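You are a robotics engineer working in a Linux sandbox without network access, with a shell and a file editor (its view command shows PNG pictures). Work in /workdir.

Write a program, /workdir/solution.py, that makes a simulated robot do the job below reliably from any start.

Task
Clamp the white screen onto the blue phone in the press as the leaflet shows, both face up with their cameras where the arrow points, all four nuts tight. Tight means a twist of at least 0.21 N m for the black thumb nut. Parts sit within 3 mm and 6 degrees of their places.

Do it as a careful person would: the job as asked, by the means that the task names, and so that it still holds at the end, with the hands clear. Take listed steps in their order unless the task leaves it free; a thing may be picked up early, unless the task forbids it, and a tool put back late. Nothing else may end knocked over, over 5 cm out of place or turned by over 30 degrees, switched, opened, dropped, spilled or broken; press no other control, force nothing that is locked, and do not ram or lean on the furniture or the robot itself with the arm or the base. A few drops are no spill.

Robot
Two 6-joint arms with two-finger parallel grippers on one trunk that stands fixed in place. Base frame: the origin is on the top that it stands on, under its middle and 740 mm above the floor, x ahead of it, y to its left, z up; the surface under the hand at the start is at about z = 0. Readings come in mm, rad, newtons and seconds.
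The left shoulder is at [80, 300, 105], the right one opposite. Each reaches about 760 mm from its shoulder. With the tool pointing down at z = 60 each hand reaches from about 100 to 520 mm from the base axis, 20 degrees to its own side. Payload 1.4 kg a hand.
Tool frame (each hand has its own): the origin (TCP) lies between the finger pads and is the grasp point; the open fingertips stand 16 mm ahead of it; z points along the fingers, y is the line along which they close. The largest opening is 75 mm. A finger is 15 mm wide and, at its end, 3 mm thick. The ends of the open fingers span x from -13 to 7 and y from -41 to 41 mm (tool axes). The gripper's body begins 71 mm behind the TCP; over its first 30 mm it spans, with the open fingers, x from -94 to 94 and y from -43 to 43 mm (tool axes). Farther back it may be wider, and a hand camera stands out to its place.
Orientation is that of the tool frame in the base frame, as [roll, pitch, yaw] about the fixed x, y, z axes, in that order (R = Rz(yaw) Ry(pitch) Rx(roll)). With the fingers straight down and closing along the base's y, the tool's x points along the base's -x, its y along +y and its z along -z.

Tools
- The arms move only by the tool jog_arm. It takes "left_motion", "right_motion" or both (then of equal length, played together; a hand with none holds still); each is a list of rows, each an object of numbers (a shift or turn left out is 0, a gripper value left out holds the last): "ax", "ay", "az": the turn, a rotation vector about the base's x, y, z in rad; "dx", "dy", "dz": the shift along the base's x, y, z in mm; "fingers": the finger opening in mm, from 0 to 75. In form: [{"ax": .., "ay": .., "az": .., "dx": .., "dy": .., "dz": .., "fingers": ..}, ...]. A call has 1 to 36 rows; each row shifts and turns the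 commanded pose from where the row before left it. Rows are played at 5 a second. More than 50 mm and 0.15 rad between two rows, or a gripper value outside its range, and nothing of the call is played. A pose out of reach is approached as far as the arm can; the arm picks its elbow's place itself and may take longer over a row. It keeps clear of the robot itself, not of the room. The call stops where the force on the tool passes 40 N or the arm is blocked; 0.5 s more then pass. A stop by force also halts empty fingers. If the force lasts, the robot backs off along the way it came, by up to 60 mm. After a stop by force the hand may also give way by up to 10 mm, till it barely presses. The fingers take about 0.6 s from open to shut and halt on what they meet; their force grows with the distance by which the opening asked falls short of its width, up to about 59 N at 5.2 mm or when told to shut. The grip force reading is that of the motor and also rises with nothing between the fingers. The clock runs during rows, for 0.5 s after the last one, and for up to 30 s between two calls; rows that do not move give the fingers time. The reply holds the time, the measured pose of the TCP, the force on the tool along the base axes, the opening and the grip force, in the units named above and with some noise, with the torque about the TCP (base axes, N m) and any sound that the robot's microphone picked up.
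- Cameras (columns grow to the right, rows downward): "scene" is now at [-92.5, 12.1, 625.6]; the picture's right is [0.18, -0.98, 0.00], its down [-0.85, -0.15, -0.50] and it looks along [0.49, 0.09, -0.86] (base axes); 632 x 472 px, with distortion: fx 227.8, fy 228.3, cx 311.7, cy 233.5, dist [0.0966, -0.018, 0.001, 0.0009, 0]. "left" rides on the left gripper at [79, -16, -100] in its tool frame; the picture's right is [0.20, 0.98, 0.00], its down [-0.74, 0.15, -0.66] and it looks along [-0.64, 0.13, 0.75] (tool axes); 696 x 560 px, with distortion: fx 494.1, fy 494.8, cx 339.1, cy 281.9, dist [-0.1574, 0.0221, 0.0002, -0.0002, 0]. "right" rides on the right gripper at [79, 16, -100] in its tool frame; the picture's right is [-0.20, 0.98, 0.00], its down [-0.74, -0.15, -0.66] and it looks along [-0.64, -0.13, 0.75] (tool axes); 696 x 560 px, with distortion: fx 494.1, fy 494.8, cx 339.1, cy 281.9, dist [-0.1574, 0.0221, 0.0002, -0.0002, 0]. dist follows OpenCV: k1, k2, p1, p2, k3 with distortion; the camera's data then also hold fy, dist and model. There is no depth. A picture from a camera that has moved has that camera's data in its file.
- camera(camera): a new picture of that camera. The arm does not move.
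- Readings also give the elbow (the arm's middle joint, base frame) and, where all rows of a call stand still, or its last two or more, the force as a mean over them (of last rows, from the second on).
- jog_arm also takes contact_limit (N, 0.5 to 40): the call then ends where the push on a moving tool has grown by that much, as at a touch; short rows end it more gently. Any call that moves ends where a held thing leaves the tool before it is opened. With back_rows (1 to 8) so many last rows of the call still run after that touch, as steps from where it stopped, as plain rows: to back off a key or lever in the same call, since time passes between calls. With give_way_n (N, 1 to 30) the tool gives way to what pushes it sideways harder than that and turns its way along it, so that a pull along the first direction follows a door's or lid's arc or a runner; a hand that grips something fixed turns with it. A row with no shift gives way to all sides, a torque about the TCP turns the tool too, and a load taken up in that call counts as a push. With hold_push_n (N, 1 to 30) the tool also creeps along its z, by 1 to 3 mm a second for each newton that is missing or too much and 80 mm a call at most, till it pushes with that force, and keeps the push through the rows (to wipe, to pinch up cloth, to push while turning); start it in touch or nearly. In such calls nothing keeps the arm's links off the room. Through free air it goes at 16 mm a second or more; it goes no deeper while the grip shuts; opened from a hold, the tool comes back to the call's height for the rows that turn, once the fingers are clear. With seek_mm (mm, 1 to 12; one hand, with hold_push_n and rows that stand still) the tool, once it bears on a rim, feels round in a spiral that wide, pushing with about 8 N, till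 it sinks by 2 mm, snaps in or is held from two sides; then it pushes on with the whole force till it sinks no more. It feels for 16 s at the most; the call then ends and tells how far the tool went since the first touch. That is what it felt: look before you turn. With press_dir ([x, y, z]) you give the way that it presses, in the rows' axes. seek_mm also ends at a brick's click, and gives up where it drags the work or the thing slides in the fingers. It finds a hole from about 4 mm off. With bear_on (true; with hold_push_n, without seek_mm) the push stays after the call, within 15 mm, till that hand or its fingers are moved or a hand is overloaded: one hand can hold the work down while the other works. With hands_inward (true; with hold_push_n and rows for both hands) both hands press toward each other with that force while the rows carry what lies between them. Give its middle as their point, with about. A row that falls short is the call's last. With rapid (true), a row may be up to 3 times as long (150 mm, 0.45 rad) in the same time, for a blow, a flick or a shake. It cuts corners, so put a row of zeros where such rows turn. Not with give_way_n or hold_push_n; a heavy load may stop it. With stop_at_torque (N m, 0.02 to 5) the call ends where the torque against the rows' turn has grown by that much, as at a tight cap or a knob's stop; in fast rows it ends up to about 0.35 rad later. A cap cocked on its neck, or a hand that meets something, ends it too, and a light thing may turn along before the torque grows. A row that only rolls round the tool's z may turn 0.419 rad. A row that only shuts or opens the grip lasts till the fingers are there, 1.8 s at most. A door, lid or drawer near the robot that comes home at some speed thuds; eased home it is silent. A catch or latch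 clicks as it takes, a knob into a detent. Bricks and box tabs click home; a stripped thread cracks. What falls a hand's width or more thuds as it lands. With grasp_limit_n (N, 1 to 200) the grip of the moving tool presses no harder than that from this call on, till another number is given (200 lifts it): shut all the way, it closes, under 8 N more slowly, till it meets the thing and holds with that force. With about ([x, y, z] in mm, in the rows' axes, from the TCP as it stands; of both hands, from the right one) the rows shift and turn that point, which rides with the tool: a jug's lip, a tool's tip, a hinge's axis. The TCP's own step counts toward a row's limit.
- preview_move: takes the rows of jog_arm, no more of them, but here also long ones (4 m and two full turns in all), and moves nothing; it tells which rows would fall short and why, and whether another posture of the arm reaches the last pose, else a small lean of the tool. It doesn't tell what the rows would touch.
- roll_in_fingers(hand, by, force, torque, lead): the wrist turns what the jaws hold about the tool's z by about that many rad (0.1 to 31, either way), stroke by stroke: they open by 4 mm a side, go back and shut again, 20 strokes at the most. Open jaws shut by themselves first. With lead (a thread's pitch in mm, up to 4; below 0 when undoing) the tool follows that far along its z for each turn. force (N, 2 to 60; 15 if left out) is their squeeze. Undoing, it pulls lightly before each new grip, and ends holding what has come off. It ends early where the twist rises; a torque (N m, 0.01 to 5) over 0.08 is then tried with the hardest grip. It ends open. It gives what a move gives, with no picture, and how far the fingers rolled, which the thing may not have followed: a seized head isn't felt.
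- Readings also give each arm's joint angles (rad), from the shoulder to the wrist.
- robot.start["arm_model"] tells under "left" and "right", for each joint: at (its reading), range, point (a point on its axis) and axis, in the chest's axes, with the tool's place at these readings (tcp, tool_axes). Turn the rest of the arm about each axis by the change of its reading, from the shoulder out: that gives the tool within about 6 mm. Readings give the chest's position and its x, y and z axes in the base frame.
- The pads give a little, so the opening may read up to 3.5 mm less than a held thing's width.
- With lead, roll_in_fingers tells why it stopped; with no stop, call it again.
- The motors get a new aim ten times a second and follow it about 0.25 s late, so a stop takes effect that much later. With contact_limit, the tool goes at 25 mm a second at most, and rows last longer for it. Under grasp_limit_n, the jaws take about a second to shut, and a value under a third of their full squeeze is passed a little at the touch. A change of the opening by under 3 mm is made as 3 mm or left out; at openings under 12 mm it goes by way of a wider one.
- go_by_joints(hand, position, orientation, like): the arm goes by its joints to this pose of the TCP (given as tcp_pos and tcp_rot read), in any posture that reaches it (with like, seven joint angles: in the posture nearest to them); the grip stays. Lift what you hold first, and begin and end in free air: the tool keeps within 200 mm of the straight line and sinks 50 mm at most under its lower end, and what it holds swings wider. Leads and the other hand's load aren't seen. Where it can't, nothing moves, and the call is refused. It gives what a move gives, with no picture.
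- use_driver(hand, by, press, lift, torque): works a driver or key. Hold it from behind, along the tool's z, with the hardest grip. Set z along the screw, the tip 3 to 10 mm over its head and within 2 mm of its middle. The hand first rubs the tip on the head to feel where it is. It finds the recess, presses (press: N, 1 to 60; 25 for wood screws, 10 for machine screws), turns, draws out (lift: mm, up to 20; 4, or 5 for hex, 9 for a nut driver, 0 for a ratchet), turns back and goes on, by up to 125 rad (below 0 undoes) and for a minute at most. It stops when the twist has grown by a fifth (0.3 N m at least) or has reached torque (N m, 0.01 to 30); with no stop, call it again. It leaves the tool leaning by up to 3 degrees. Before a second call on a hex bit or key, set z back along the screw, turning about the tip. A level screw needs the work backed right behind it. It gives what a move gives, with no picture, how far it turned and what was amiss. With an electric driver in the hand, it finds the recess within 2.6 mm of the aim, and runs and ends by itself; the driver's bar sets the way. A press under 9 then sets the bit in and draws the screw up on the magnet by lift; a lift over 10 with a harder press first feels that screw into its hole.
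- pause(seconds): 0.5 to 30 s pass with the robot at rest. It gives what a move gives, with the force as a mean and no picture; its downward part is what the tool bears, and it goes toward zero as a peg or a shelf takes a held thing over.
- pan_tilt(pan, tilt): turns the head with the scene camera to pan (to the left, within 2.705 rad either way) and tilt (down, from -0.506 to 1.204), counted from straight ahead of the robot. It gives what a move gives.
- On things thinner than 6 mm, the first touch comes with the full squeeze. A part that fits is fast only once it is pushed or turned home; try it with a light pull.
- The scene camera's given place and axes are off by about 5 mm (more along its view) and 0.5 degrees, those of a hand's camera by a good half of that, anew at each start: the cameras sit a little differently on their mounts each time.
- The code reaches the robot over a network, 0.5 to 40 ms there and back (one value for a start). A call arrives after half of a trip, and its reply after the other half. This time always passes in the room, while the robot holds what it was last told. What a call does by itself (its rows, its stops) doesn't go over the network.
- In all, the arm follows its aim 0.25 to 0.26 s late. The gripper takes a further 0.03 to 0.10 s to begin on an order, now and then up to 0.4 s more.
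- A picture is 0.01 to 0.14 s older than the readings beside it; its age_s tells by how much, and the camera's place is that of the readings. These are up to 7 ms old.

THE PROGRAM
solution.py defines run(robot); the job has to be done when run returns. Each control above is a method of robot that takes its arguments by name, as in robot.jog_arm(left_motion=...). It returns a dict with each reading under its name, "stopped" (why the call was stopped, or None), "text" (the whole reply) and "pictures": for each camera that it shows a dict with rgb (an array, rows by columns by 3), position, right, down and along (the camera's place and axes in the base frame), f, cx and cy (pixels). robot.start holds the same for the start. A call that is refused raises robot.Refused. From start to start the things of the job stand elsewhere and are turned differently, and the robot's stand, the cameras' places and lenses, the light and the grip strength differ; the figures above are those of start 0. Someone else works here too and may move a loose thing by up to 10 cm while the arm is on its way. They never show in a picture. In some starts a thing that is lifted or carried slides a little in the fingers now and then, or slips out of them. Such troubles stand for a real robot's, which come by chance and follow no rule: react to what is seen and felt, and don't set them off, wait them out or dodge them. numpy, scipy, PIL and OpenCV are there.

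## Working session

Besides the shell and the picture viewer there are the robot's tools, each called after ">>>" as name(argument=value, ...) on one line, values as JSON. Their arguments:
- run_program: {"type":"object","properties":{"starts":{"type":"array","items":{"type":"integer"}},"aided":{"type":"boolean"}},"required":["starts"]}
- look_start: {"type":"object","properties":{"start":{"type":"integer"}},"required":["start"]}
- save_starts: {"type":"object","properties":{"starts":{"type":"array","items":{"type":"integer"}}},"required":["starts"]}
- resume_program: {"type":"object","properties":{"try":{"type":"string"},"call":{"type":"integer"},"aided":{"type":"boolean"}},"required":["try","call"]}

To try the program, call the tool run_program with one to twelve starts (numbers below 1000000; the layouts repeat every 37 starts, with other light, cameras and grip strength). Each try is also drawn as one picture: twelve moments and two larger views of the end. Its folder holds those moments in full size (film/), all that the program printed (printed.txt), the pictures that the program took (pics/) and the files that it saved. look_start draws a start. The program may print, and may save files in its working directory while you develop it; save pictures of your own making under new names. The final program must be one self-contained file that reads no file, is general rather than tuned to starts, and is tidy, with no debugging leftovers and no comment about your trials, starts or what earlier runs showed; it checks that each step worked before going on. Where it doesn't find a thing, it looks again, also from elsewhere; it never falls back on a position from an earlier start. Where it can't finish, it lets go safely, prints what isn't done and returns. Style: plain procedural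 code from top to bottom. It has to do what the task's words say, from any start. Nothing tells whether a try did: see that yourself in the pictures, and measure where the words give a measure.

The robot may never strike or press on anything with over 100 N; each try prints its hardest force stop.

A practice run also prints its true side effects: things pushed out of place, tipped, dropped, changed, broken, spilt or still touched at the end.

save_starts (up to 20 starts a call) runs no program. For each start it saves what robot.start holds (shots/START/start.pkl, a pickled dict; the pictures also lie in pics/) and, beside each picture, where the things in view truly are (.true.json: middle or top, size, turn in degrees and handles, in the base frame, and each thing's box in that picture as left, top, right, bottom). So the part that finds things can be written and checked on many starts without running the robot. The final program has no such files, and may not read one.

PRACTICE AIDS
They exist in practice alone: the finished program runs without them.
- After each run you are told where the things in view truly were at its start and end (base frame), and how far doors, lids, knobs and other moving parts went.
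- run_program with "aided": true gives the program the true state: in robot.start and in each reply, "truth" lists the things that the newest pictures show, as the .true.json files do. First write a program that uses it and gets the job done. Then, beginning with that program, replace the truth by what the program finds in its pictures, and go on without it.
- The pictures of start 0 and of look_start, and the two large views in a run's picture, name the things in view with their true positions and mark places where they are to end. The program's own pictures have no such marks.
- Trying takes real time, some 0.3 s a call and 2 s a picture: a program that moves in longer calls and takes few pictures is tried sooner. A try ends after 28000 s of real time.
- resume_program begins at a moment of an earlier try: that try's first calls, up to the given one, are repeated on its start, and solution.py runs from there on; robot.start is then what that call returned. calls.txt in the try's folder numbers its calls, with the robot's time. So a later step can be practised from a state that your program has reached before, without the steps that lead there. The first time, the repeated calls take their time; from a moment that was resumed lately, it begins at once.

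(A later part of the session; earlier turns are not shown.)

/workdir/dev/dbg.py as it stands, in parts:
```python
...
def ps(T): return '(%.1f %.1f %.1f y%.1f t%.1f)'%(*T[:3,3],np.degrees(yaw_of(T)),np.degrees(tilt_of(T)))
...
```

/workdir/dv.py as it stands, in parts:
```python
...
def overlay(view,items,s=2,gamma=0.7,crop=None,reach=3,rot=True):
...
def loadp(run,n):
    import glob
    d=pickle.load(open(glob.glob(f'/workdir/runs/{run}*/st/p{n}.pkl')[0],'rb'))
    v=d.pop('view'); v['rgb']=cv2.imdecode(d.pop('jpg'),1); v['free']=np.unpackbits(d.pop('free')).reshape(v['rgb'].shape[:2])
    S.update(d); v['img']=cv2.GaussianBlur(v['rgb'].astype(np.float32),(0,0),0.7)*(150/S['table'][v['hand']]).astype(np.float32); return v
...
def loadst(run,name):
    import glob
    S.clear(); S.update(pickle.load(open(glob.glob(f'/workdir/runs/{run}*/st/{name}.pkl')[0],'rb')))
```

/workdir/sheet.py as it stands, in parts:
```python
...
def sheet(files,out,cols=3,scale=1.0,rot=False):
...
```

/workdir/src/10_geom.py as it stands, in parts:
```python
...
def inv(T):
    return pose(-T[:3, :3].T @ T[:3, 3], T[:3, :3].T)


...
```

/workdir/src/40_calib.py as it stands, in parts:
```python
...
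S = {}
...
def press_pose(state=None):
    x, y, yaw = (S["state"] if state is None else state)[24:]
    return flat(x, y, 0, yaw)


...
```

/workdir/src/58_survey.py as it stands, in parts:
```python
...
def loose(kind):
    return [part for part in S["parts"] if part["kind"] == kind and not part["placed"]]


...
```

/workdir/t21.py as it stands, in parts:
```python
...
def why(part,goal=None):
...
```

```bash
cd /workdir; cat src/65_handle.py src/70_screw.py src/80_main.py; cat dev/dbg.py
```

```text
# ---------------------------------------------------------------- taking a part


def refit(view, part, prior, shift=10):
    """Fits a part near where it is thought to be."""
    model = KINDS[part["kind"]]["model"]
    if part is S["held"] and part["kind"] in SOFT:
        model = narrowed(model, min((gap_of(view["hand"]) + SOFT[part["kind"]]) / KINDS[part["kind"]]["width"], 1))
    reaches = (8, 6, 4, 3, 2, 2) if shift > 10 else (5, 4, 3, 2, 2)
    return best_fit(view, model, [part["T"]], prior, shift, reaches, in_the_way(part), mean=part["T"])


def see_lying(view, part, doubt):
    """Improves the pose of a part that lies on the bench; tells whether it is still there."""
    slant = (2, 2) if part["kind"] in ("phone", "screen") else (0.4, 0.4)
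    prior = spread(doubt, doubt, doubt / 2, *slant, 0.1 if part["kind"] in ROUND else doubt)
    scale = view["f"] / np.linalg.norm(view["cam"][:3, 3] - part["T"][:3, 3])
    found = refit(view, part, prior, int(2 * doubt * scale))
    if found["match"] < 0.62 or found["length"] < 60:
        return False
    part.update(T=found["T"], worth=1)
    return True


def see_held(view, doubt=2.0):
    """Finds how the held part sits in the fingers; tells whether it was seen."""
    part, tool = S["held"], tool_of(view["hand"])
    part["T"] = tool @ inv(S["grip"])
    G = carried(inv(S["grip"] @ pose(PAD_POINT)))
    loose_roll = 3 if part["kind"] == "screen" else 0.6
    prior = G.T @ spread(doubt, 0.4, doubt, loose_roll, doubt, doubt if part["kind"] == "plate" else 0.6) @ G
    found = refit(view, part, prior, int(5 * doubt))
    if found["match"] < 0.55:
        return False
    part["T"], S["grip"] = found["T"], inv(found["T"]) @ tool
    return True


def free_height(hand, tool, lift, least):
    """How far a tool pose must be lifted to be clear for a journey."""
    boxes, balls = obstacles(hand, passing=True), np.vstack([gripper_balls(hand, 75), load_balls()])
    heights = least + np.arange(0, 80, 10)
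    q = joints_of(hand, np.array([lift(tool, h) for h in heights]))
    return heights[np.argmax(np.where(leeway(hand, q) > 0.02, clearance(hand, q, balls, boxes, 9), -99))]


def on_press(part):
    return bool((np.abs(apply(inv(press_pose()), part["T"][:3, 3])[:2]) < (120, 60)).all())


def rise(hand, least=25):
    """Lifts the tool clear; a part that it holds on the press comes straight off the posts first."""
    first = 12 if S["held"] is None else max(12, on_press(S["held"]) * (POST_TOP + 3 - (tool_of(hand) @ inv(S["grip"]))[2, 3]))
    tool = lifted(tool_of(hand), first)
    stopped = move(hand, [tool, backed(tool, free_height(hand, tool, backed, max(least - first, 0)))], step=15)
    allow_for_lag(hand)
    return not stopped


def holds(hand):
    return -9 < gap_of(hand) - KINDS[S["held"]["kind"]]["width"] < 3


def grip_on(hand, part, meant):
    """The grip after the fingers have shut and drawn the part into their middle."""
    if part["kind"] in ROUND:
        part["T"] = part["T"] @ flat(0, 0, 0, yaw_of(inv(part["T"]) @ meant @ pose(R=DOWN)))
    return inv(part["T"]) @ meant @ stepped(step_of(inv(meant) @ tool_of(hand)) * (1, 0, 1, 0, 1, 0))


def take(plan):
    """Picks up the plan's part and lifts it; tells whether the hand has it."""
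    hand, part, seat = plan["hand"], plan["part"], plan["seat"]
    kind, planned = KINDS[part["kind"]], part["T"]
    tool = tool_on(part, seat)
    if not travel(hand, backed(tool, free_height(hand, tool, backed, 45)), plan["gap"]):
        return False
    view = look(hand)
    if not see_lying(view, part, 6):
        forget(part, planned[:3, 3])
        note_parts(view)
        return False
    if gap_between(planned, part["T"])[0] > 15:
        return False
    low = apply(tool_on(part, seat), tips_of(plan["gap"]))[:, 2].min()
    top = corners_of(part["T"], kind["low"], kind["high"])[:, 2].max() + 28 * (part["kind"] == "plate")
    settle(hand, backed(tool_on(part, seat), top - low + 4), 2, 3)
    if not see_lying(look(hand), part, 2):
        rise(hand)
        return False
    tool = tool_on(part, seat)
    settle(hand, backed(tool, top - low + 2), 1.5, 3)
    move(hand, [tool], step=6)
    if np.linalg.norm(way_between(tool_of(hand), tool)[:3]) > 1.5:
        allow_for_lag(hand)
        move(hand, [tool], step=6)
    short = way_between(tool, tool_of(hand))[2]
    if short < 3.5:
        if part["kind"] == "screen":
            feel_for_screen(hand, part)
        set_fingers(hand, 0, kind["squeeze"], rest=2)
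        S["held"], S["grip"] = part, grip_on(hand, part, tool)
        if holds(hand):
            if rise(hand) and holds(hand):
                see_held(look(hand), 2.5)
                return True
            get_rid_of_load(hand)
            return False
    let_go(hand, plan["gap"])
    return False


def feel_for_screen(hand, part):
    """Where an edge of the screen is on the bench, brings the fingertips down on the bench beside it."""
    tool = tool_of(hand)
    if apply(tool, tips_of(59))[:, 2].min() - (part["T"][2, 3] - height_of(part)) < 2:
        move(hand, [lifted(tool, -4)], step=2)


def let_go(hand, gap):
    set_fingers(hand, gap, rest=2)
    S["held"] = None
    return rise(hand)


# ---------------------------------------------------------------- putting a part in its place

# How far above its place a part first meets what guides it.
ENTRY = {"stop": 12, "phone": 14, "screen": 6, "pad": 4, "plate": 34, "spring": 28, "nut": 9}


def see_press(hand):
    """Looks at the held part and at the press; gives the press's pose as the hand sees it."""
    view = look(hand)
    S["held"]["T"] = tool_of(hand) @ inv(S["grip"])
    found = learn_from_press(view, in_the_way()[1:])
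    see_held(view, 1.5) or see_held(view, 5)
    return press_pose() if found is None else found["T"]


def put(plan):
    """Carries the held part to its slot and lowers it in; tells whether it went in."""
    hand, part = plan["hand"], S["held"]
    kind = part["kind"]
    cost, goal = best_goal(hand, part, S["grip"], press_pose() @ slots_of(kind)[plan["slot"]], obstacles(hand))
    slot = inv(press_pose()) @ goal
    if not travel(hand, lifted(set_down_as(part, goal, S["grip"]), hover_height(kind, goal)) @ S["grip"]):
        return False
    for attempt in range(6):
        for height in (ENTRY[kind] + 9, ENTRY[kind] + 3)[attempt > 0:]:
            if not holds(hand):
                return False
            press = see_press(hand)
            goal = set_down_as(part, press @ slot, S["grip"])
            settle(hand, lifted(goal, height) @ S["grip"], 0.8 if height < ENTRY[kind] + 5 else 2, 4)
        tool = goal @ S["grip"]
        if kind == "screen":
            tool = lifted(tool, max(0, 22 - apply(tool, tips_of(59))[:, 2].min()))
        if lower_in(hand, kind, tool):
            part.update(T=press_pose() @ slot, placed=True, slot=plan["slot"])
            return True
        move(hand, [lifted(goal, ENTRY[kind] + 5) @ S["grip"]], step=6)
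        allow_for_lag(hand)
    return False


def lower_in(hand, kind, tool):
    """Lowers the tool to its pose, stirring where the part catches; tells whether it got there."""
    first = max(ENTRY[kind] - 6, 0)
    for radius in (0, 1.2, 2.2):
        ring = [pose((x, y, first)) @ tool for x, y in circle(radius, n=8)] if radius else []
        stopped = move(hand, ring + [lifted(tool, first)], step=3)
        if not stopped and way_between(tool, tool_of(hand))[2] < first + 3:
            stopped = move(hand, [lifted(tool, -1.5)], step=5)
            return not stopped and way_between(tool, tool_of(hand))[2] < 2.5
    return False


def lay_down(hand, spot):
    """Lays the held part on a free spot of the bench."""
    part = S["held"]
    cost, goal = best_goal(hand, part, S["grip"], spot, obstacles(hand))
    tool = goal @ S["grip"]
    if cost >= NEVER or not travel(hand, lifted(tool, free_height(hand, tool, lifted, 35))):
        return False
    move(hand, [lifted(tool, 10)], step=15)
    move(hand, [lifted(tool, -8)], step=4, contact_limit=7)
    part["T"] = tool_of(hand) @ inv(S["grip"])
    part["T"] = flat(*part["T"][:2, 3], min(part["T"][2, 3], 0), yaw_of(part["T"]))
    let_go(hand, min(KINDS[part["kind"]]["width"] + 12, 75))
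    return True


def check_place(hand, part):
    """Looks whether a part is in its slot; if it is not, the part counts as loose again."""
    for again in (False, True):
        if again:
            rise(hand, 40)
        view = look(hand)
        press = learn_from_press(view, in_the_way()[1:])
        found = refit(view, part, spread(3, 3, 3, 3, 3, 0.1 if part["kind"] in ROUND else 3), 25 if again else 10)
        if found["match"] > 0.5:
            seen = press_pose() @ inv(press["T"]) @ found["T"] if press else found["T"]
            shift, angle = gap_between(part["T"], seen)
            if shift < 2.6 and angle < np.radians(6 if part["kind"] in ROUND else 4):
                return
    part["placed"] = False
    if found["match"] > 0.6:
        part["T"] = seen
    else:
        forget(part, part["T"][:3, 3])

# ---------------------------------------------------------------- screwing the nuts down
# A stance is a hand, its grip on a nut, and the angles about the post at which its strokes begin and end.

PITCH = 1.25
SNUG = 53.5  # the height at which a nut is about to touch its spring
TIGHT = 0.38  # N m as read: well over the 0.21 that is asked, as the reading includes the joints' friction


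def round_nut(nut, grip, angles):
    return np.array([flat(*nut["T"][:3, 3], a) @ grip for a in angles])


def best_stance(nut):
    """The stance that gives long strokes with little lean, or None."""
    best, angles = dict(worth=-NEVER), np.arange(48) * np.pi / 24
    for hand in HANDS:
        boxes = obstacles(hand, [nut])
        for lean in (0, 0.1, 0.2, 0.3, 0.4, 0.52):
            grip = inv(nut["T"]) @ tool_on(nut, (0, 0, 0, lean, 0))
            tools = round_nut(nut, grip, angles)
            good = (cost_of(hand, [tools], 42, boxes) < NEVER) & (leeway(hand, joints_of(hand, tools)) > 0.08)
            good &= np.abs(joints_of(hand, tools)[:, 5]) < 1.85
            count, first = max((np.argmin(np.roll(good, -k)), k) for k in range(len(good)))
            end, span = angles[first], angles[max(count - 1, 0)]
            way_in = cost_of(hand, [backed(round_nut(nut, grip, [end + span / 2]), 92 - nut["T"][2, 3])], 44, boxes)[0]
            worth = span - 3 * lean - 0.3 * S["parked"][hand]
            if span > 0.7 and way_in < NEVER and worth > best["worth"]:
                best = dict(worth=worth, hand=hand, nut=nut, grip=grip, lean=lean, begin=end + span, end=end, middle=end + span / 2)
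    return best if "hand" in best else None


def see_nut(hand, nut):
    """Measures where a nut is on its post; tells whether it was seen."""
    view = look(hand)
    learn_from_press(view, in_the_way()[1:])
    found = refit(view, nut, spread(0.7, 0.7, 4, 1, 1, 0.1), 14)
    if found["match"] > 0.6:
        nut["T"] = flat(*found["T"][:3, 3])
    return found["match"] > 0.6


def come_to_nut(nut):
    """Brings open fingers round a nut on its post; gives the stance, or None."""
    stance = best_stance(nut)
    if stance is None:
        return None
    hand, grip, middle = stance["hand"], stance["grip"], [stance["middle"]]
    if not travel(hand, backed(round_nut(nut, grip, middle)[0], 92 - nut["T"][2, 3]), 44):
        return None
    settle(hand, backed(round_nut(nut, grip, middle)[0], 15), 1.5, 2)
    see_nut(hand, nut)
    return stance if settle(hand, round_nut(nut, grip, middle)[0], 1, 3) else None


def angle_of(stance):
    return stance["middle"] + wrap(yaw_of(tool_of(stance["hand"]) @ inv(stance["grip"])) - stance["middle"])


def swing(stance, to, fingers, **options):
    """Sets the fingers, then turns the tool about the nut to an angle."""
    at = angle_of(stance)
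    quick = stance["lean"] < 0.15 and abs(to - at) > 1
    angles = np.linspace(at, to, 2 + int(abs(to - at) / (0.4 if quick else 0.14)))[1:]
    return move(stance["hand"], round_nut(stance["nut"], stance["grip"], angles), fingers, wait=1, rapid=quick, **options)


def swing_open(stance, to):
    """Takes the twist off, opens the fingers and turns to an angle."""
    hand = stance["hand"]
    if twist_on(hand) > 0.2:
        move(hand, round_nut(stance["nut"], stance["grip"], [angle_of(stance)]))
    if swing(stance, to, 40):
        swing(stance, to, 40)
    allow_for_lag(hand)


def twist_on(hand):
    """The torque against the tool's roll, as it acts about the post."""
    along = tool_of(hand)[:3, 2]
    return S["reply"][hand + "_wrist_torque"] @ along / along[2]


def turn_nut(nut, most, until, step, squeeze):
    """Turns a nut step by step, by so much at most or until the twist is reached; notes the turn and the twist."""
    nut.update(turned=0.0, twist=0.0)
    stance = come_to_nut(nut)
    if stance is None:
        return
    hand = stance["hand"]
    for _ in range(60):
        if angle_of(stance) - stance["end"] < 0.3:
            swing_open(stance, stance["begin"])
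        before = angle_of(stance)
        stopped = swing(stance, max(before - min(step, most - nut["turned"] + 0.2), stance["end"]), 0, grasp_limit_n=squeeze)
        if gap_of(hand) < 26:
            break
        turned = before - angle_of(stance)
        nut.update(turned=nut["turned"] + turned, twist=twist_on(hand), T=lifted(nut["T"], -PITCH * turned / (2 * np.pi)))
        if stopped or nut["twist"] > until or nut["turned"] > most:
            break
    swing_open(stance, stance["middle"])
    see_nut(hand, nut)
    rise(hand, 30)


def tighten_nuts():
    """Runs the nuts down, then goes round them crosswise until none gives any more; tells whether all are tight."""
    nuts = sorted((part for part in S["parts"] if part["kind"] == "nut"), key=lambda nut: (0, 2, 1, 3).index(nut["slot"]))
    for nut in nuts:
        for _ in range(3):
            if nut["T"][2, 3] > SNUG + 1.5:
                turn_nut(nut, (nut["T"][2, 3] - SNUG) / PITCH * 2 * np.pi, 0.17, 4, 20)
    for nut in nuts:
        turn_nut(nut, 16, 0.2, 0.9, 50)
    for _ in range(6):
        for nut in nuts:
            turn_nut(nut, 12, TIGHT, 0.45, 200)
        if all(nut["twist"] > TIGHT and nut["turned"] < 1.5 for nut in nuts):
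            break
    return all(nut["twist"] > 0.3 and nut["T"][2, 3] < SNUG + 1 for nut in nuts)

# ---------------------------------------------------------------- the job


def count_placed(kind):
    return sum(part["kind"] == kind and part["placed"] for part in S["parts"])


def forget(part, near):
    S["parts"] = [other for other in S["parts"] if other is not part]
    S["last seen"] = near


def get_rid_of_load(hand):
    """Lays down what the hand still holds, or notes that it has lost it."""
    part = S["held"]
    if not holds(hand):
        forget(part, tool_of(hand)[:3, 3] * (1, 1, 0))
        return let_go(hand, 75)
    rise(hand)
    return any(lay_down(hand, spot) for spot in free_spots(part)[:300])


def fit_one(kind):
    """Makes one attempt to bring a part of this kind to its place."""
    if lacking([kind]):
        search([kind], S.get("last seen"), 20)
    plan = plan_for(kind) if loose(kind) else None
    if plan is None or not take(plan):
        return
    hand, part = plan["hand"], plan["part"]
    if not (lay_down(hand, plan["goal"]) if plan["slot"] is None else put(plan)):
        get_rid_of_load(hand)
    elif part["placed"]:
        let_go(hand, KINDS[kind]["width"] + 7)
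        check_place(hand, part)


def do_kind(kind):
    for _ in range(6 + 3 * KINDS[kind]["count"]):
        if count_placed(kind) < KINDS[kind]["count"]:
            fit_one(kind)
    return count_placed(kind) == KINDS[kind]["count"]


def do_job():
    """Does the steps in their order; gives what is left undone."""
    if not get_ready():
        return "all of it: the press was not found"
    for k, kind in enumerate(KINDS):
        if not do_kind(kind):
            return "putting in place: " + ", ".join(list(KINDS)[k:]) + "; tightening the nuts"
    return None if tighten_nuts() else "tightening the nuts"


def run(robot):
    S.clear()
    S.update(robot=robot, reply=robot.start)
    undone = do_job()
    for hand in HANDS if S["mount"] else ():
        park(hand)
    print("Not done: " + undone if undone else "Done: the screen is clamped on the phone and all four nuts are tight.")

# ======== dev only
import pickle,time,traceback,os
np.set_printoptions(precision=1,suppress=True,linewidth=200)
D=dict(calls=0,pics=0,t0=time.time(),truth={})
NAME={'corner stop':'stop','blue phone body':'phone','white screen':'screen','yellow foam pad':'pad','red press plate':'plate','rubber spring':'spring','black thumb nut':'nut'}
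class Spy:
    def __init__(s,r): s.r=r; s.start=r.start; s.Refused=r.Refused
    def __getattr__(s,n):
        f=getattr(s.r,n)
        def g(**k):
            r=f(**k); D['calls']+=1; D['clock']=r.get('clock')
            if n=='camera': D['pics']+=1; D['pic']=r['pictures'][k['camera']]
            if r.get('truth'): D['truth']=r['truth']
            if r.get('stopped') or 'out of reach' in r['text']: say('  STOP',n,r.get('stopped'),[l for l in r['text'].split('\n') if 'reach' in l][:1])
            for l in r['text'].split('\n'):
                if any(w in l.lower() for w in ('sound','heard','thud','click','crack')): say('  SOUND',l[:150])
            return r
        return g
def say(*a):
    with open('log.txt','a') as f: print('[%d p%d]'%(D['calls'],D['pics']),*a,file=f)
def tell(*a): say(*a); print(*a)
def plain(): return {k:v for k,v in S.items() if k not in('robot','lens','vantage')}|{'reply':{k:v for k,v in S['reply'].items() if k!='pictures'}}
def keep(name,full=False):
    d=plain()
    if full: d.update(lens={h:{k:v for k,v in l.items() if k not in('img','slopes')} for h,l in S['lens'].items()},vantage=S['vantage'])
    d['D']={k:D[k] for k in('calls','pics')}
    os.makedirs('st',exist_ok=True); pickle.dump(d,open('st/%s.pkl'%name,'wb'))
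def hook(name,after=None,before=None):
    f=globals()[name]
    def g(*a,**k):
        if before: before(*a,**k)
        r=f(*a,**k)
        if after: after(r,*a,**k)
        return r
    globals()[name]=g
def _look(v,hand,*a):
    d=plain(); d['view']={k:x for k,x in v.items() if k not in('img','free')}; d['jpg']=cv2.imencode('.png',D['pic']['rgb'])[1]; d['free']=np.packbits(v['free'])
    os.makedirs('st',exist_ok=True); pickle.dump(d,open('st/p%d.pkl'%D['pics'],'wb'))
hook('look',_look)
def ps(T): return '(%.1f %.1f %.1f y%.1f t%.1f)'%(*T[:3,3],np.degrees(yaw_of(T)),np.degrees(tilt_of(T)))
hook('learn_from_press',lambda r,v,*a: say('press',v['hand'],'none' if r is None else '%.2f %d %s'%(r['match'],r['length'],ps(press_pose()))))
hook('spot_parts',lambda r,v: say('spot',' '.join('%s%.2f@%d,%d'%(f['kind'],f['match'],*f['T'][:2,3]) for f in r)))
hook('travel',lambda r,*a,**k: r or say('TRAVEL FAILED',a[0],ps(a[1])))
hook('park',lambda r,*a,**k: r or say('PARK FAILED',a[0]))

def rel(T): return ps(inv(press_pose())@T)
def force(h): return np.array(S['reply'][h+'_wrist_force'])
hook('refit',lambda r,v,p,*a: say(' refit',p['kind'],'%.2f %d'%(r['match'],r['length']),'d',None if r['T'] is None else step_of(inv(p['T'])@r['T'])*[1,1,1,57.3,57.3,57.3]))
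hook('plan_for',lambda p,k: say('PLAN',k,None if p is None else '%s slot %s cost %.1f seat %s gap %d at %s'%(p['hand'],p['slot'],p['cost'],p['seat'].round(2).tolist(),p['gap'],ps(p['part']['T']))))
hook('take',lambda r,p: say('TAKE',r,'gap',gap_of(p['hand']),'grip',S['reply'][p['hand']+'_grip_force']))
hook('put',lambda r,p: say('PUT',r))
def _mv(r,h,poses,*a,**k):
    if len(poses) and k.get('step',45)<10: say('  mv',len(poses),'miss',way_between(poses[-1],tool_of(h))*[1,1,1,57.3,57.3,57.3],'F',force(h))
hook('move',_mv)
hook('settle',lambda r,h,T,*a,**k: say('  settle',r,way_between(T,tool_of(h))*[1,1,1,57.3,57.3,57.3],'F',force(h)))

hook('check_place',lambda r,h,p: say('SITS',p['placed'],p['kind']))
hook('lay_down',lambda r,*a: r and say('LAID'))
hook('get_rid_of_load',lambda r,*a: say('RID',r))
hook('get_ready',lambda r: (keep('ready',True),say('READY',r,lacking(KINDS))))
hook('do_kind',lambda r,k: (keep(k,True),say('KIND',k,r,'%d'%(time.time()-D['t0']))))
hook('swing',lambda r,st,to,f,**k: f or say('  turn %.2f'%angle_of(st),'%.2f'%twist_on(st['hand']),way_between(round_nut(st['nut'],st['grip'],[to])[0],tool_of(st['hand']))*[1,1,1,57.3,57.3,57.3],force(st['hand']),gap_of(st['hand'])))
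hook('best_stance',lambda r,n: say('STANCE',n['slot'],r and '%s %.1f %.1f'%(r['hand'],r['lean'],r['begin']-r['end'])))
hook('turn_nut',lambda r,n,*a: say('NUT',n['slot'],a,'turned %.1f twist %.2f z %.1f'%(n['turned'],n['twist'],n['T'][2,3])))
hook('do_job',lambda r: tell('real %d'%(time.time()-D['t0']),' '.join('%.2f'%p.get('twist',0) for p in S['parts'] if p['kind']=='nut')))
_run=run
def run(robot): _run(Spy(robot))
def restore(robot,run,name):
    import glob
    d=pickle.load(open(glob.glob('/workdir/runs/%s*/st/%s.pkl'%(run,name))[0],'rb')); D.update(d.pop('D')); S.clear(); S.update(d); S['robot']=Spy(robot)
```

```bash
cd /workdir; cat dv.py; echo ----; cat tplan.py; echo ----; cat t21.py; echo ---; cat map.py; echo ---; cat tr.py; echo; cat mont.py
```

```text
import glob,json,pickle,sys,time
for f in sorted(glob.glob('/workdir/src/[0-9]*.py')):
    exec(compile(open(f).read(),f,'exec'))
from sheet import sheet
np.set_printoptions(precision=2,suppress=True,linewidth=200)
def rawview(p):
    R=np.array([p['right'],p['down'],p['along']]).T; U,_,V=np.linalg.svd(R)
    im=p['rgb']
    return dict(rgb=im,img=cv2.GaussianBlur(im.astype(np.float32),(0,0),0.7),f=p['f'],fy=p['fy'],cx=p['cx'],cy=p['cy'],dist=np.array(p['dist'],float),cam=pose(p['position'],U@V),free=np.ones(im.shape[:2],np.uint8))
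def fileview(path):
    p=json.load(open(path+'.json')); p['rgb']=cv2.imread(path+'.png')[:,:,::-1].copy(); return rawview(p)
def overlay(view,items,s=2,gamma=0.7,crop=None,reach=3,rot=True):
    im=(255*(view['rgb'][:,:,::-1]/255.)**gamma).astype(np.uint8)
    im=cv2.resize(im,None,fx=s,fy=s,interpolation=cv2.INTER_CUBIC)
    for it in items:
        model,T=it[:2]
        i,uv,n,c,w=visible_edges(view,model,T,it[2] if len(it)>2 else ())
        if not len(i): continue
        o,t=find_edges(view,uv,n,c,reach)
        for u,oo,tt in zip(uv,o,t):
            col=(0,255,0) if abs(oo)<0.5 and tt>0.3 else (0,255,255) if abs(oo)<1 and tt>0.3 else (255,0,0) if tt<=0.3 else (0,0,255)
            cv2.circle(im,(int(((u[0]+.5)*s-.5)*16),int(((u[1]+.5)*s-.5)*16)),14,col,-1,cv2.LINE_AA,4)
    if crop is not None:
        x,y,r=[int(v*s) for v in crop]; im=np.pad(im,((r,r),(r,r),(0,0)))[max(y,0):y+2*r,max(x,0):x+2*r]
    return im[::-1,::-1].copy() if rot else im
def mount_fit(views,h,gaps):
    M=nominal_mount(h); T=None
    c=M[:3,3]; A=np.eye(6); A[:3,3:]=-np.array([[0,-c[2],c[1]],[c[2],0,-c[0]],[-c[1],c[0],0]])
    info=A.T@spread(2.5,2.5,3.5,0.25,0.25,0.25)@A; mean=np.eye(4)
    for v,g in zip(views,gaps):
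        v=dict(v); v['cam']=M; v['free']=np.ones_like(v['free']); v['free'][440:]=0
        m=finger_model(g)
        if T is None:
            sc,T=slid_to_edges(v,m,np.eye(4),28); T=fit(v,m,T,info,(12,8,6,4),mean=mean)['T']
        r=fit(v,m,T,info,(3,2,2),mean=mean); T=mean=r['T']; info=info+r['info']
    return inv(T)@M
def toolpose(last,h): return pose(last[h+'_tcp_pos'],Rotation.from_euler('xyz',last[h+'_tcp_rot']).as_matrix())
def balanced(v,tab=None):
    tab=table_colour(v) if tab is None else tab
    v['img']=(v['img']*(150/tab)).astype(np.float32); v['tab']=tab; return v
def setup(s,L=None,M=None):
    import mont
    st=mont.load(s); S['arm']={h:arm_of(st,h) for h in HANDS}
    v=balanced(rawview(st['pictures']['scene'])); begin_filter(find_press(v)['T']); S['tab']={}
    if M is None:
        from lg import pic
        M={}
        for h in HANDS:
            ls=[l for l in L if l['name']=='fing' and l['cam']==h][:5]
            M[h]=mount_fit([rawview(pic(l)) for l in ls],h,[l['last'][h+'_finger_gap'] for l in ls])
    S['mount']=M
def handview(p,h,last=None,gap=75.1):
    v=rawview(p) if isinstance(p,dict) else fileview(p); M=S['mount'][h]
    T=toolpose(last,h) if last else v['cam']@inv(S['given'][h])
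    if last: gap=last[h+'_finger_gap']; S.setdefault('given',{})[h]=inv(T)@v['cam']
    v.update(hand=h,reading=T,cam=corrected(h,T)@M); v['free']=free_of_gripper(v,M,gap)
    if h not in S['tab']: S['tab'][h]=table_colour(v)
    return balanced(v,S['tab'][h])
def topdown(v,T,z,a,b,s=6):
    g=np.stack(np.meshgrid(np.arange(-a,a,1/s),-np.arange(-b,b,1/s)),-1); uv=pixels_of(v,apply(T,np.dstack([g,np.full(g.shape[:2],z)]))).astype(np.float32)
    im=cv2.remap(v['rgb'][:,:,::-1].copy(),uv,None,cv2.INTER_CUBIC)
    for x in range(-int(a//10)*10,int(a),10): cv2.line(im,(int((x+a)*s),0),(int((x+a)*s),8 if x else 20),(0,255,255))
    for y in range(-int(b//10)*10,int(b),10): cv2.line(im,(0,int((b-y)*s)),(8 if y else 20,int((b-y)*s)),(0,255,255))
    return im
def state0(s,last=None):
    import mont
    S.update(pickle.load(open(f'S{s}.pkl','rb'))); S['parts']=[]; S['held']=None; S['leaflet']=pickle.load(open('leaf.pkl','rb'))[s]
def fullview(l):
    S['reply']=l['last']; v=handview(l['reply']['pictures'][l['cam']],l['cam'],l['last']); paint_out_arms(v,l['cam']); return v
def loadp(run,n):
    import glob
    d=pickle.load(open(glob.glob(f'/workdir/runs/{run}*/st/p{n}.pkl')[0],'rb'))
    v=d.pop('view'); v['rgb']=cv2.imdecode(d.pop('jpg'),1); v['free']=np.unpackbits(d.pop('free')).reshape(v['rgb'].shape[:2])
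    S.update(d); v['img']=cv2.GaussianBlur(v['rgb'].astype(np.float32),(0,0),0.7)*(150/S['table'][v['hand']]).astype(np.float32); return v
def ps(T): return '(%.1f %.1f %.1f y%.1f t%.1f)'%(*T[:3,3],np.degrees(yaw_of(T)),np.degrees(tilt_of(T)))
def cropat(v,X,r=110,s=2,items=(),gamma=0.8):
    u=pixels_of(v,X); return overlay(v,items,s,gamma,crop=(max(0,min(u[0],696)),max(0,min(u[1],560)),r))
def loadst(run,name):
    import glob
    S.clear(); S.update(pickle.load(open(glob.glob(f'/workdir/runs/{run}*/st/{name}.pkl')[0],'rb')))
----
from dv import *
from tr import truth
import mont
P=pickle.load(open('press.pkl','rb')); LF=pickle.load(open('leaf.pkl','rb'))
NAME={'corner stop':'stop','blue phone body':'phone','white screen':'screen','yellow foam pad':'pad','red press plate':'plate','rubber spring':'spring','black thumb nut':'nut'}
def world(s,sign=1):
    st=mont.load(s); S.clear(); S.update(arm={h:arm_of(st,h) for h in HANDS},parts=[],held=None,parked=dict(left=True,right=True),reply={},stands=[])
    begin_filter(P[s]); S['leaflet']=flat(*LF[s][:2,3],0,yaw_of(LF[s]))
    for h in HANDS:
        T=tool_at(S['arm'][h],np.array([-0.1,-0.25,1.9,0.9,np.pi/2,0])); S['reply'].update({h+'_tcp_pos':T[:3,3],h+'_tcp_rot':Rotation.from_matrix(T[:3,:3]).as_euler('xyz'),h+'_finger_gap':75})
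    for t in truth(s):
        if t['name'] not in NAME: continue
        k=NAME[t['name']]; K=KINDS[k]; R=turn([0,0,np.radians(t['yaw'])]); a=np.radians(t['tilt'])
        if t['tilt']: R=R@turn([0,a,0] if t['tilt']<8 else [sign*a,0,0])
        T=pose(t['centre'],R)@pose(-(K['low']+K['high'])/2-(0,0,14*(k=='plate')))
        if not t['tilt'] and T[2,3]<2: T[2,3]=0
        if any(np.linalg.norm(p['T'][:3,3]-T[:3,3])<5 for p in S['parts']): continue
        S['parts'].append(dict(kind=k,T=T,placed=False))
        if k in('phone','screen'): S['stands'].append(flat(*T[:2,3],0,yaw_of(P[s])))
def sim(s,sign=1):
    world(s,sign); out=[]
    for k in KINDS:
        o=[]
        for n in range(9):
            if not loose(k): break
            p=plan_for(k)
            if p is None: o.append('FAIL%s'%[q['T'][:2,3].round().tolist() for q in loose(k)]); [S['parts'].remove(q) if 0 else q.update(placed=True,slot=9) for q in loose(k)]; break
            o.append('%s%s%.0f'%(p['hand'][0],'~' if p['slot'] is None else '',p['cost'])+('/%.1f'%p['seat'][3] if abs(p['seat'][3])>0.3 else ''))
            p['part'].update(T=p['goal'],placed=p['slot'] is not None,slot=p['slot'])
        out.append(k[:3]+':'+','.join(o))
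    return ' '.join(out)
if __name__=='__main__':
    for s in map(int,sys.argv[1:]):
        t=time.time(); print(s,sim(s,1 if s%2 else -1),'%.0fs'%(time.time()-t),flush=True)
----
from tplan import *
def why(part,goal=None):
    for h in HANDS:
        seats,_=seats_for(part); tools=np.array([tool_on(part,s) for s in seats]); boxes=obstacles(h,[part])
        q=joints_of(h,np.array([lifted(tools,z) for z in (0,14,40)])); ok=np.flatnonzero(leeway(h,q).min(0)>0.05)
        if not len(ok): print('  ',h,'unreachable'); continue
        b=gripper_balls(h,KINDS[part['kind']]['width']+6)
        C=np.array([clearance(h,q[:,ok].reshape(-1,6),b,[x],99).reshape(3,-1).min(0) for x in boxes]); k=C.min(0).argmax(); j=C[:,k].argmin()
        own=clearance(h,q[:,ok[k]],b,[],99).min()
        print('  ',h,len(ok),'best',seats[ok[k]],'clear %.1f own %.1f'%(C[j,k],own),'box',j,inv(boxes[j][0])[:3,3].round(),boxes[j][1], 'opts',len(pick_options(h,part)))
if __name__=='__main__':
  for s,k,at in ((0,'stop',(550,247)),(4,'pad',(13,162)),(5,'stop',(574,372)),(14,'stop',(13,181)),(14,'plate',(720,-244)),(19,'nut',(708,-402)),(20,'spring',(675,-133)),(33,'spring',(637,-112)),(25,'spring',(399,-171)),(32,'spring',(398,-110)),(7,'screen',(421,165)),(9,'screen',(419,-46)),(12,'screen',(428,-14))):
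    world(s,1 if s%2 else -1); p=min(loose(k),key=lambda p:np.linalg.norm(p['T'][:2,3]-at)); print(s,k,ps(inv(press_pose())@p['T'])); why(p)
---
from dv import *
from tr import truth
P=pickle.load(open('press.pkl','rb')); LF=pickle.load(open('leaf.pkl','rb'))
print(type(P),len(P))
NAME={'corner stop':'stop','blue phone body':'phone','white screen':'screen','yellow foam pad':'pad','red press plate':'plate','rubber spring':'spring','black thumb nut':'nut'}
COL=dict(stop=(0,0,0),phone=(200,80,0),screen=(150,150,150),pad=(0,200,230),plate=(0,0,220),spring=(0,170,0),nut=(120,0,120))
def draw(s,k=0.32):
    im=np.full((int(800*k),int(1300*k),3),255,np.uint8)
    px=lambda X:np.round(np.c_[(650-X[:,1])*k,(720-X[:,0])*k]).astype(np.int32)
    T=P[s]
    cv2.polylines(im,[px(apply(T,at_height(rect(-120,120,-60,60),0)))],True,(90,90,90),1)
    cv2.polylines(im,[px(apply(T,at_height(rect(-610,610,-393,410),0)))],True,(200,200,200),1)
    cv2.polylines(im,[px(apply(LF[s],at_height(rect(-210,210,-96,44),0)))],True,(0,160,255),1)
    cv2.line(im,*map(tuple,px(apply(T,[(0,0,0),(100,0,0)]))),(0,140,255),2)
    for y in (300,-300):
        cv2.circle(im,tuple(px(np.array([[80,y]]))[0]),int(454*k),(220,220,180),1); cv2.circle(im,tuple(px(np.array([[80,y]]))[0]),int(45*k),(60,60,60),-1)
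    cv2.circle(im,tuple(px(np.array([[0,0]]))[0]),int(40*k),(60,60,60),-1)
    for t in truth(s):
        if t['name'] not in NAME: continue
        n=NAME[t['name']]; a,b=np.array(t['size'][:2])/2
        poly=circle(a) if n in ROUND else rect(-a,a,-b,b)
        cv2.fillPoly(im,[px(apply(flat(*t['centre'][:2],0,np.radians(t['yaw'])),at_height(poly,0)))],COL[n])
    cv2.putText(im,str(s),(3,15),0,0.5,(0,0,0),1)
    return im
if __name__=='__main__':
    sheet([draw(s) for s in range(int(sys.argv[1]),int(sys.argv[2]))],'v/s.png',4)
---
import json,sys,glob
def truth(s):
    out={}
    for c in ['scene','left','right']:
        for t in json.load(open(f'shots/{s}/pics/000_{c}.true.json'))['things']:
            out[(t['name'],tuple(t['centre']))]=t
    return list(out.values())
if __name__=='__main__':
  for s in range(20):
    T=truth(s)
    print(s,len(T))
    names=sorted(set(t['name'] for t in T))
    for n in names:
        print('   ',n,[(*[int(x) for x in t['centre']],int(t['yaw']))+((t['tilt'],) if t.get('tilt') else ()) for t in T if t['name']==n], [t['size'] for t in T if t['name']==n][0] if s<3 or n not in ('corner stop','rubber spring','black thumb nut') else '')

import pickle,cv2,numpy as np,sys
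def load(s): return pickle.load(open(f'shots/{s}/start.pkl','rb'))
if __name__=='__main__':
  for g in range(5):
    ims=[]
    for s in range(g*4,g*4+4):
        d=load(s); p=d['pictures']['scene']; im=p['rgb'][:,:,::-1].copy()
        print(s,im.shape,p['position'],p['f'],p['dist'],d['head pan, tilt'],d['pictures']['left']['f'],d['pictures']['left']['rgb'].shape,d['left_tcp_pos'],d['right_tcp_pos'],d['arm_model']['left']['point'][1])
        im=cv2.resize(im,(948,708),interpolation=cv2.INTER_CUBIC)
        cv2.putText(im,str(s),(10,30),0,1,(0,255,255),2)
        ims.append(im)
    cv2.imwrite(f'v/m{g}.png',np.vstack([np.hstack(ims[:2]),np.hstack(ims[2:])]))
```

```bash
cd /workdir; for s in 3 12; do echo == $s; grep -n -E "READY|KIND|PLAN|TAKE|PUT|SITS|RID|LAID|STOP|SOUND|FAILED" runs/017_start$s/log.txt | tail -32 | cut -c1-170; done
```

```text
== 3
35:[57 p26] READY True []
36:[57 p26] PLAN stop left slot 2 cost 1.5 seat [-2.0, -6.5, 3.14, 0.13, 0.0] gap 45 at (212.2 -32.9 -1.1 y168.5 t0.1)
44:[67 p29] TAKE True gap 28.3 grip 25.7
53:[78 p31] PUT True
56:[81 p32] SITS True stop
57:[81 p32] PLAN stop right slot 0 cost 1.7 seat [-2.0, -6.5, 3.14, 0.13, 0.0] gap 45 at (474.3 -142.0 -1.4 y-85.3 t0.0)
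65:[93 p35] TAKE True gap 28.1 grip 31.1
81:[109 p38] PUT True
84:[112 p39] SITS True stop
85:[112 p39] PLAN stop right slot 1 cost 1.4 seat [-6.5, -2.0, -1.57, 0.13, 0.0] gap 45 at (175.0 108.2 -1.5 y-121.2 t0.1)
92:[121 p42] TAKE True gap 28.3 grip 25.6
101:[129 p44] PUT True
104:[132 p45] SITS True stop
105:[132 p45] PLAN stop left slot 3 cost 2.1 seat [-6.5, -2.0, -1.57, 0.26, 0.0] gap 45 at (141.1 -43.3 -1.9 y96.7 t0.1)
112:[142 p48] TAKE True gap 28.3 grip 26.1
121:[150 p50] PUT True
124:[153 p51] SITS True stop
125:[153 p51] KIND stop True 121
126:[153 p51] PLAN phone None
127:[153 p51] PLAN phone None
128:[153 p51] PLAN phone None
129:[153 p51] PLAN phone None
130:[153 p51] PLAN phone None
131:[153 p51] PLAN phone None
132:[153 p51] PLAN phone None
133:[153 p51] PLAN phone None
134:[153 p51] PLAN phone None
135:[153 p51] KIND phone False 131
== 12
63:[85 p35] TAKE True gap 28.1 grip 27.4
72:[92 p37] PUT True
75:[95 p38] SITS True stop
76:[95 p38] PLAN stop right slot 3 cost 2.2 seat [-6.5, -2.0, 1.57, 0.39, 0.0] gap 45 at (173.2 -15.8 -0.9 y52.3 t0.0)
83:[104 p41] TAKE True gap 28.3 grip 27.5
92:[111 p43] PUT True
95:[114 p44] SITS True stop
96:[114 p44] PLAN stop left slot 2 cost 2.3 seat [-2.0, -6.5, 3.14, 0.26, 0.0] gap 45 at (91.3 139.2 -1.0 y-1.3 t0.1)
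103:[125 p47] TAKE True gap 28.1 grip 27.1
112:[133 p49] PUT True
115:[136 p50] SITS True stop
116:[136 p50] KIND stop True 109
117:[136 p50] PLAN phone left slot 0 cost 2.1 seat [0.0, 0.0, 0.0, 0.13, 0.21] gap 75 at (414.9 135.8 9.5 y-108.9 t12.5)
124:[145 p53] TAKE True gap 58.5 grip 22.6
133:[153 p55] PUT True
136:[156 p56] SITS True phone
137:[156 p56] KIND phone True 121
138:[156 p56] PLAN screen left slot 0 cost 7.3 seat [0.0, 0.0, 0.0, 0.26, 0.07] gap 69 at (428.6 -12.6 8.5 y-89.8 t19.5)
147:[167 p59] TAKE True gap 56.8 grip 13.3
148:[168 p59]   STOP jog_arm stopped in row 6 (left hand): the held thing left the tool; the commanded pose is now the measured one []
149:[168 p59] TRAVEL FAILED left (325.5 -76.8 95.6 y90.7 t164.5)
150:[168 p59] PUT False
151:[170 p59] RID True
168:[186 p67] PLAN screen None
169:[186 p67] PLAN screen None
170:[186 p67] PLAN screen None
171:[186 p67] PLAN screen None
172:[186 p67] PLAN screen None
173:[186 p67] PLAN screen None
174:[186 p67] PLAN screen None
175:[186 p67] PLAN screen None
176:[186 p67] KIND screen False 159
```

```bash
cd /workdir; sed -n 138,168p runs/017_start12/log.txt | cut -c1-170; cat > t35.py <<'E'
from dv import *
ims=[]
for n in (57,58,59,60):
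    v=loadp('017_start12',n); ims.append(overlay(v,[],1))
sheet(ims,'v/s.png',2)
loadst('017_start3','stop')
from t21 import why
E
python t35.py; cat sheet.py; ls runs/017_start12 runs/017_start12/film
```

```text
[156 p56] PLAN screen left slot 0 cost 7.3 seat [0.0, 0.0, 0.0, 0.26, 0.07] gap 69 at (428.6 -12.6 8.5 y-89.8 t19.5)
[158 p57]  refit screen 1.00 1528 d [ 2.3  0.4  1.4  0.7 -0.7 -0.4]
[159 p57]   settle True [-0.2  0.8  0.4  0.1 -0.1  0.3] F [ 0.2 -0.6  2. ]
[160 p58]  refit screen 0.99 1774 d [ 0.1 -0.6  0.3 -0.   0.1 -0. ]
[161 p58]   settle True [-0.3  1.2  0.4  0.1 -0.1  0.3] F [ 1.3 -0.6  1.7]
[162 p58]   mv 1 miss [-0.9 -1.1  1.1  0.1 -0.2 -0.2] F [ 0.6 -0.1  1. ]
[163 p58]   mv 1 miss [-0.   0.   0.3 -0.   0.1 -0. ] F [-6.4  5.1  0.4]
[164 p58]   mv 1 miss [-0.1  0.1  3.5  0.   0.1 -0. ] F [ 0.6 -1.   6.8]
[167 p59]  refit screen 0.95 1822 d [-2.1 -0.4 -1.8 -1.7  0.1  0.4]
[167 p59] TAKE True gap 56.8 grip 13.3
[168 p59]   STOP jog_arm stopped in row 6 (left hand): the held thing left the tool; the commanded pose is now the measured one []
[168 p59] TRAVEL FAILED left (325.5 -76.8 95.6 y90.7 t164.5)
[168 p59] PUT False
[170 p59] RID True
[172 p60] press left 0.72 966 (325.3 -78.0 0.0 y-90.0 t0.0)
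[172 p60] spot plate0.76@438,-314 nut1.00@213,-208 spring0.99@467,-105
[174 p61] press left 0.82 1647 (325.3 -78.1 0.0 y-90.0 t0.0)
[174 p61] spot nut1.00@214,-209 spring0.98@250,-123 spring0.99@305,-254 spring0.99@468,-104
[176 p62] press left 0.78 1153 (325.3 -78.1 0.0 y-90.0 t0.0)
[176 p62] spot nut1.00@214,-210 nut1.00@283,-362 spring1.00@251,-124 spring1.00@469,-105 spring0.98@264,-444
[178 p63] press left 0.83 1622 (325.5 -78.1 0.0 y-90.0 t0.0)
[178 p63] spot spring0.93@252,-122 spring1.00@469,-104
[180 p64] press left 0.86 1392 (325.7 -78.2 0.0 y-90.1 t0.0)
[180 p64] spot plate0.93@436,-314 nut1.00@280,-361 spring1.00@250,-124
[182 p65] press left 0.78 1022 (325.7 -78.2 0.0 y-90.1 t0.0)
[182 p65] spot spring1.00@304,-253
[184 p66] press left 0.81 1016 (325.7 -78.2 0.0 y-90.1 t0.0)
[184 p66] spot nut1.00@282,-362 spring1.00@251,-124 spring1.00@468,-105 spring0.99@305,-256 spring0.98@263,-445
[186 p67] press left 0.83 1090 (325.7 -78.2 0.0 y-90.1 t0.0)
[186 p67] spot screen0.97@366,-61 spring0.97@250,-123 spring0.99@304,-256
[186 p67] PLAN screen None
import sys,cv2,numpy as np,glob
def sheet(files,out,cols=3,scale=1.0,rot=False):
    ims=[]
    for f in files:
        im=cv2.imread(f) if isinstance(f,str) else f
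        if rot: im=im[::-1,::-1].copy()
        if scale!=1: im=cv2.resize(im,None,fx=scale,fy=scale,interpolation=cv2.INTER_AREA if scale<1 else cv2.INTER_CUBIC)
        if isinstance(f,str): cv2.putText(im,f.split('/')[-1][:-4],(5,18),0,0.6,(0,255,255),2)
        ims.append(im)
    H=max(i.shape[0] for i in ims);W=max(i.shape[1] for i in ims)
    ims=[np.pad(i,((0,H-i.shape[0]),(0,W-i.shape[1]),(0,0))) for i in ims]
    while len(ims)%cols: ims.append(ims[0]*0)
    cv2.imwrite(out,np.vstack([np.hstack(ims[i:i+cols]) for i in range(0,len(ims),cols)]))
if __name__=='__main__':
    import argparse
    a=argparse.ArgumentParser();a.add_argument('files',nargs='+');a.add_argument('-o',default='v/s.png');a.add_argument('-c',type=int,default=3);a.add_argument('-s',type=float,default=1);a.add_argument('-r',action='store_true')
    a=a.parse_args(); sheet(a.files,a.o,a.c,a.s,a.r)
runs/017_start12:
calls.txt
film
film.png
log.txt
pics
printed.txt
solution.py
st

runs/017_start12/film:
00_0s.png
01_19s.png
02_40s.png
03_59s.png
04_85s.png
05_107s.png
06_126s.png
07_150s.png
08_182s.png
09_214s.png
10_252s.png
11_286s.png
```

View /workdir/v/s.png

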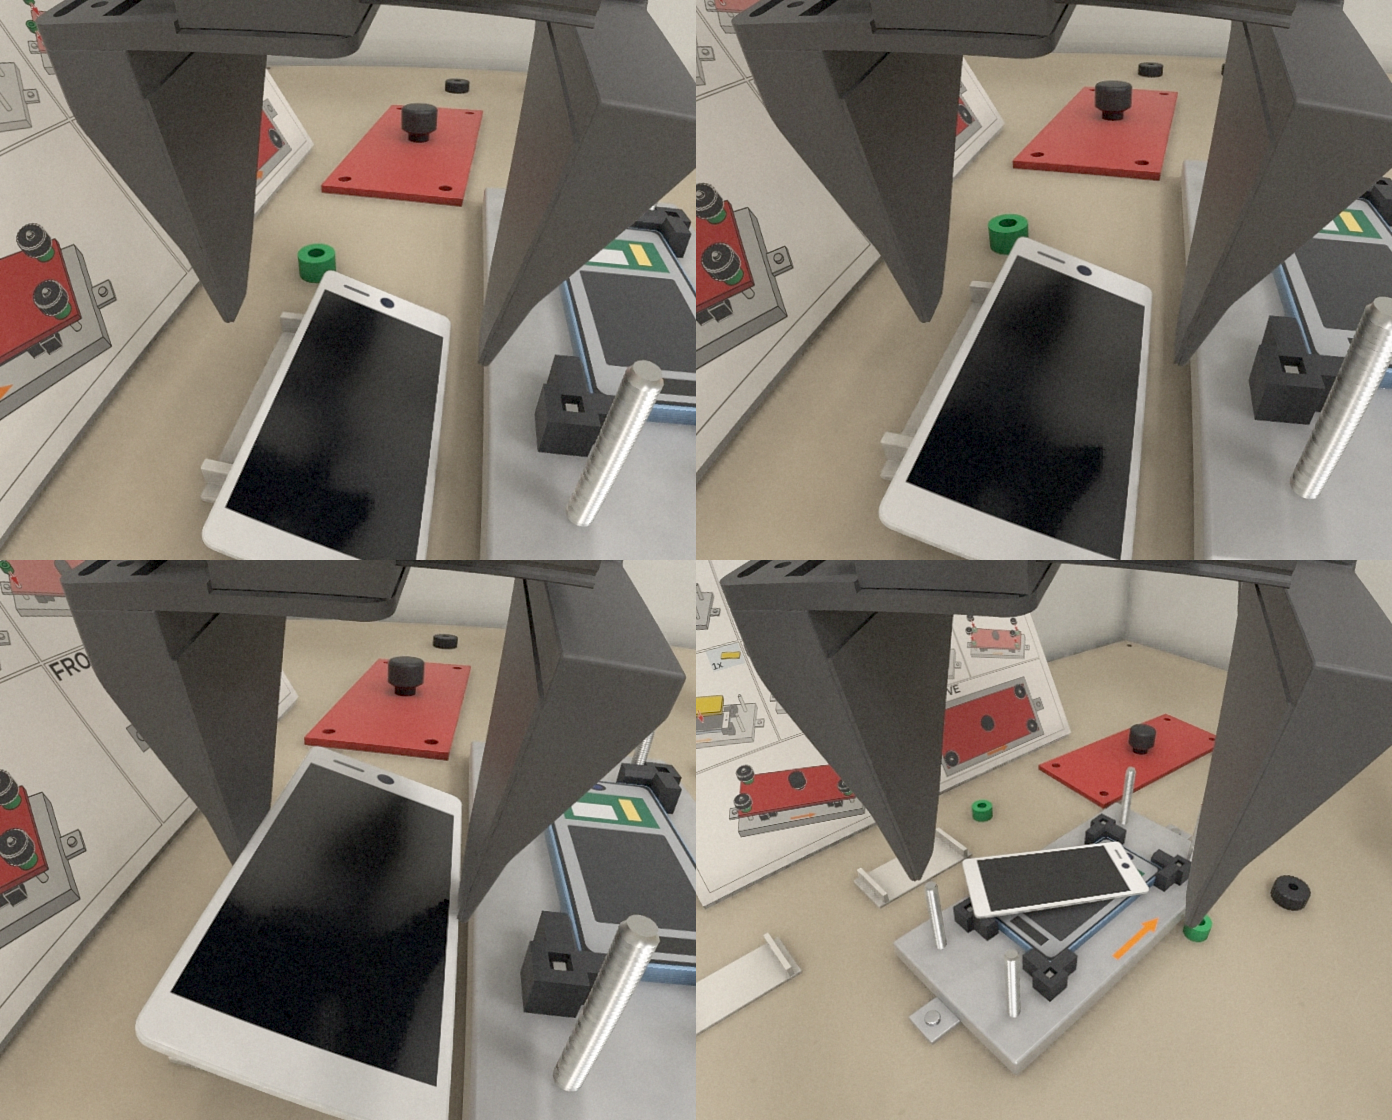

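```bash
cd /workdir; grep -n "stop0\.[0-9]*@55\|stop1.00@55" runs/017_start0/log.txt | cut -c1-200 | head; grep -n "phone" runs/017_start3/log.txt | cut -c1-200 | head -4;  grep -n "pad" runs/017_start4/log.txt | cut -c1-200 | head -4; sed -i 's/^    begin_filter(P\[s\])/    S["home"]={h:toolpose(st,h) for h in HANDS}; begin_filter(P[s])/' tplan.py; cat > t35.py <<'E'
from t21 import *
for run,name,k in (('017_start3','phone','phone'),('017_start0','stop','stop'),('017_start4','pad','pad')):
    loadst(run,name); p=loose(k)[0]; print(run,ps(p['T']),'in press',ps(inv(press_pose())@p['T']),'in leaf',ps(inv(S['leaflet'])@p['T']),'leaf',ps(inv(press_pose())@S['leaflet'])); why(p)
E
python t35.py
```

```text
22:[45 p20] spot phone1.00@437,255 pad0.99@321,436 stop0.98@359,254 stop0.97@552,247
28:[53 p23] spot stop0.98@552,245
30:[55 p24] spot nut0.92@249,-8 nut1.00@236,-110 stop0.92@550,246
12:[33 p15] spot screen0.87@428,54 phone0.95@459,210
24:[46 p21] spot phone1.00@456,205
26:[48 p22] spot phone1.00@457,204
126:[153 p51] PLAN phone None
22:[43 p20] spot phone1.00@270,129 pad1.00@8,160 stop1.00@155,204
176:[202 p60] PLAN pad left slot 0 cost 3.9 seat [-14.0, 0.0, 3.14, 0.39, 0.0] gap 73 at (10.2 162.3 -0.7 y126.0 t0.4)
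179:[202 p60] PLAN pad left slot 0 cost 3.9 seat [-14.0, 0.0, 3.14, 0.39, 0.0] gap 73 at (10.2 162.3 -0.7 y126.0 t0.4)
182:[202 p60] PLAN pad left slot 0 cost 3.9 seat [-14.0, 0.0, 3.14, 0.39, 0.0] gap 73 at (10.2 162.3 -0.7 y126.0 t0.4)
017_start3 (457.7 205.4 8.1 y-99.4 t15.9) in press (-232.5 132.0 8.1 y-9.4 t15.9) in leaf (-211.7 -165.4 8.1 y-9.6 t15.9) leaf (-21.3 298.1 0.0 y0.2 t0.0)
   left unreachable
   right unreachable
017_start0 (552.5 246.3 -1.3 y170.7 t0.1) in press (-223.8 226.8 -1.3 y-99.2 t0.1) in leaf (-244.4 -51.2 -1.3 y-97.4 t0.1) leaf (22.1 270.3 0.0 y-1.8 t0.0)
   left 6 best [-2.   -6.5   3.14  0.77  0.  ] clear -17.4 own 99.0 box 3 [645.  -1.  94.] [210. 149.  85.] opts 0
   right unreachable
017_start4 (10.2 162.3 -0.7 y126.0 t0.4) in press (-437.1 -51.7 -0.7 y170.9 t0.4) in leaf (-419.2 -337.1 -0.7 y170.5 t0.4) leaf (-20.3 288.2 0.0 y0.4 t0.0)
   left 33 best [-14.     0.     3.14   0.39   0.  ] clear 16.9 own 73.6 box 6 [ 60. 300.   6.] [ 36. 100.   6.] opts 5
   right 20 best [-14.     0.     0.     0.77   0.  ] clear -25.1 own 99.0 box 4 [-22.   0. 400.] [ 47.5  25.  400. ] opts 0
```

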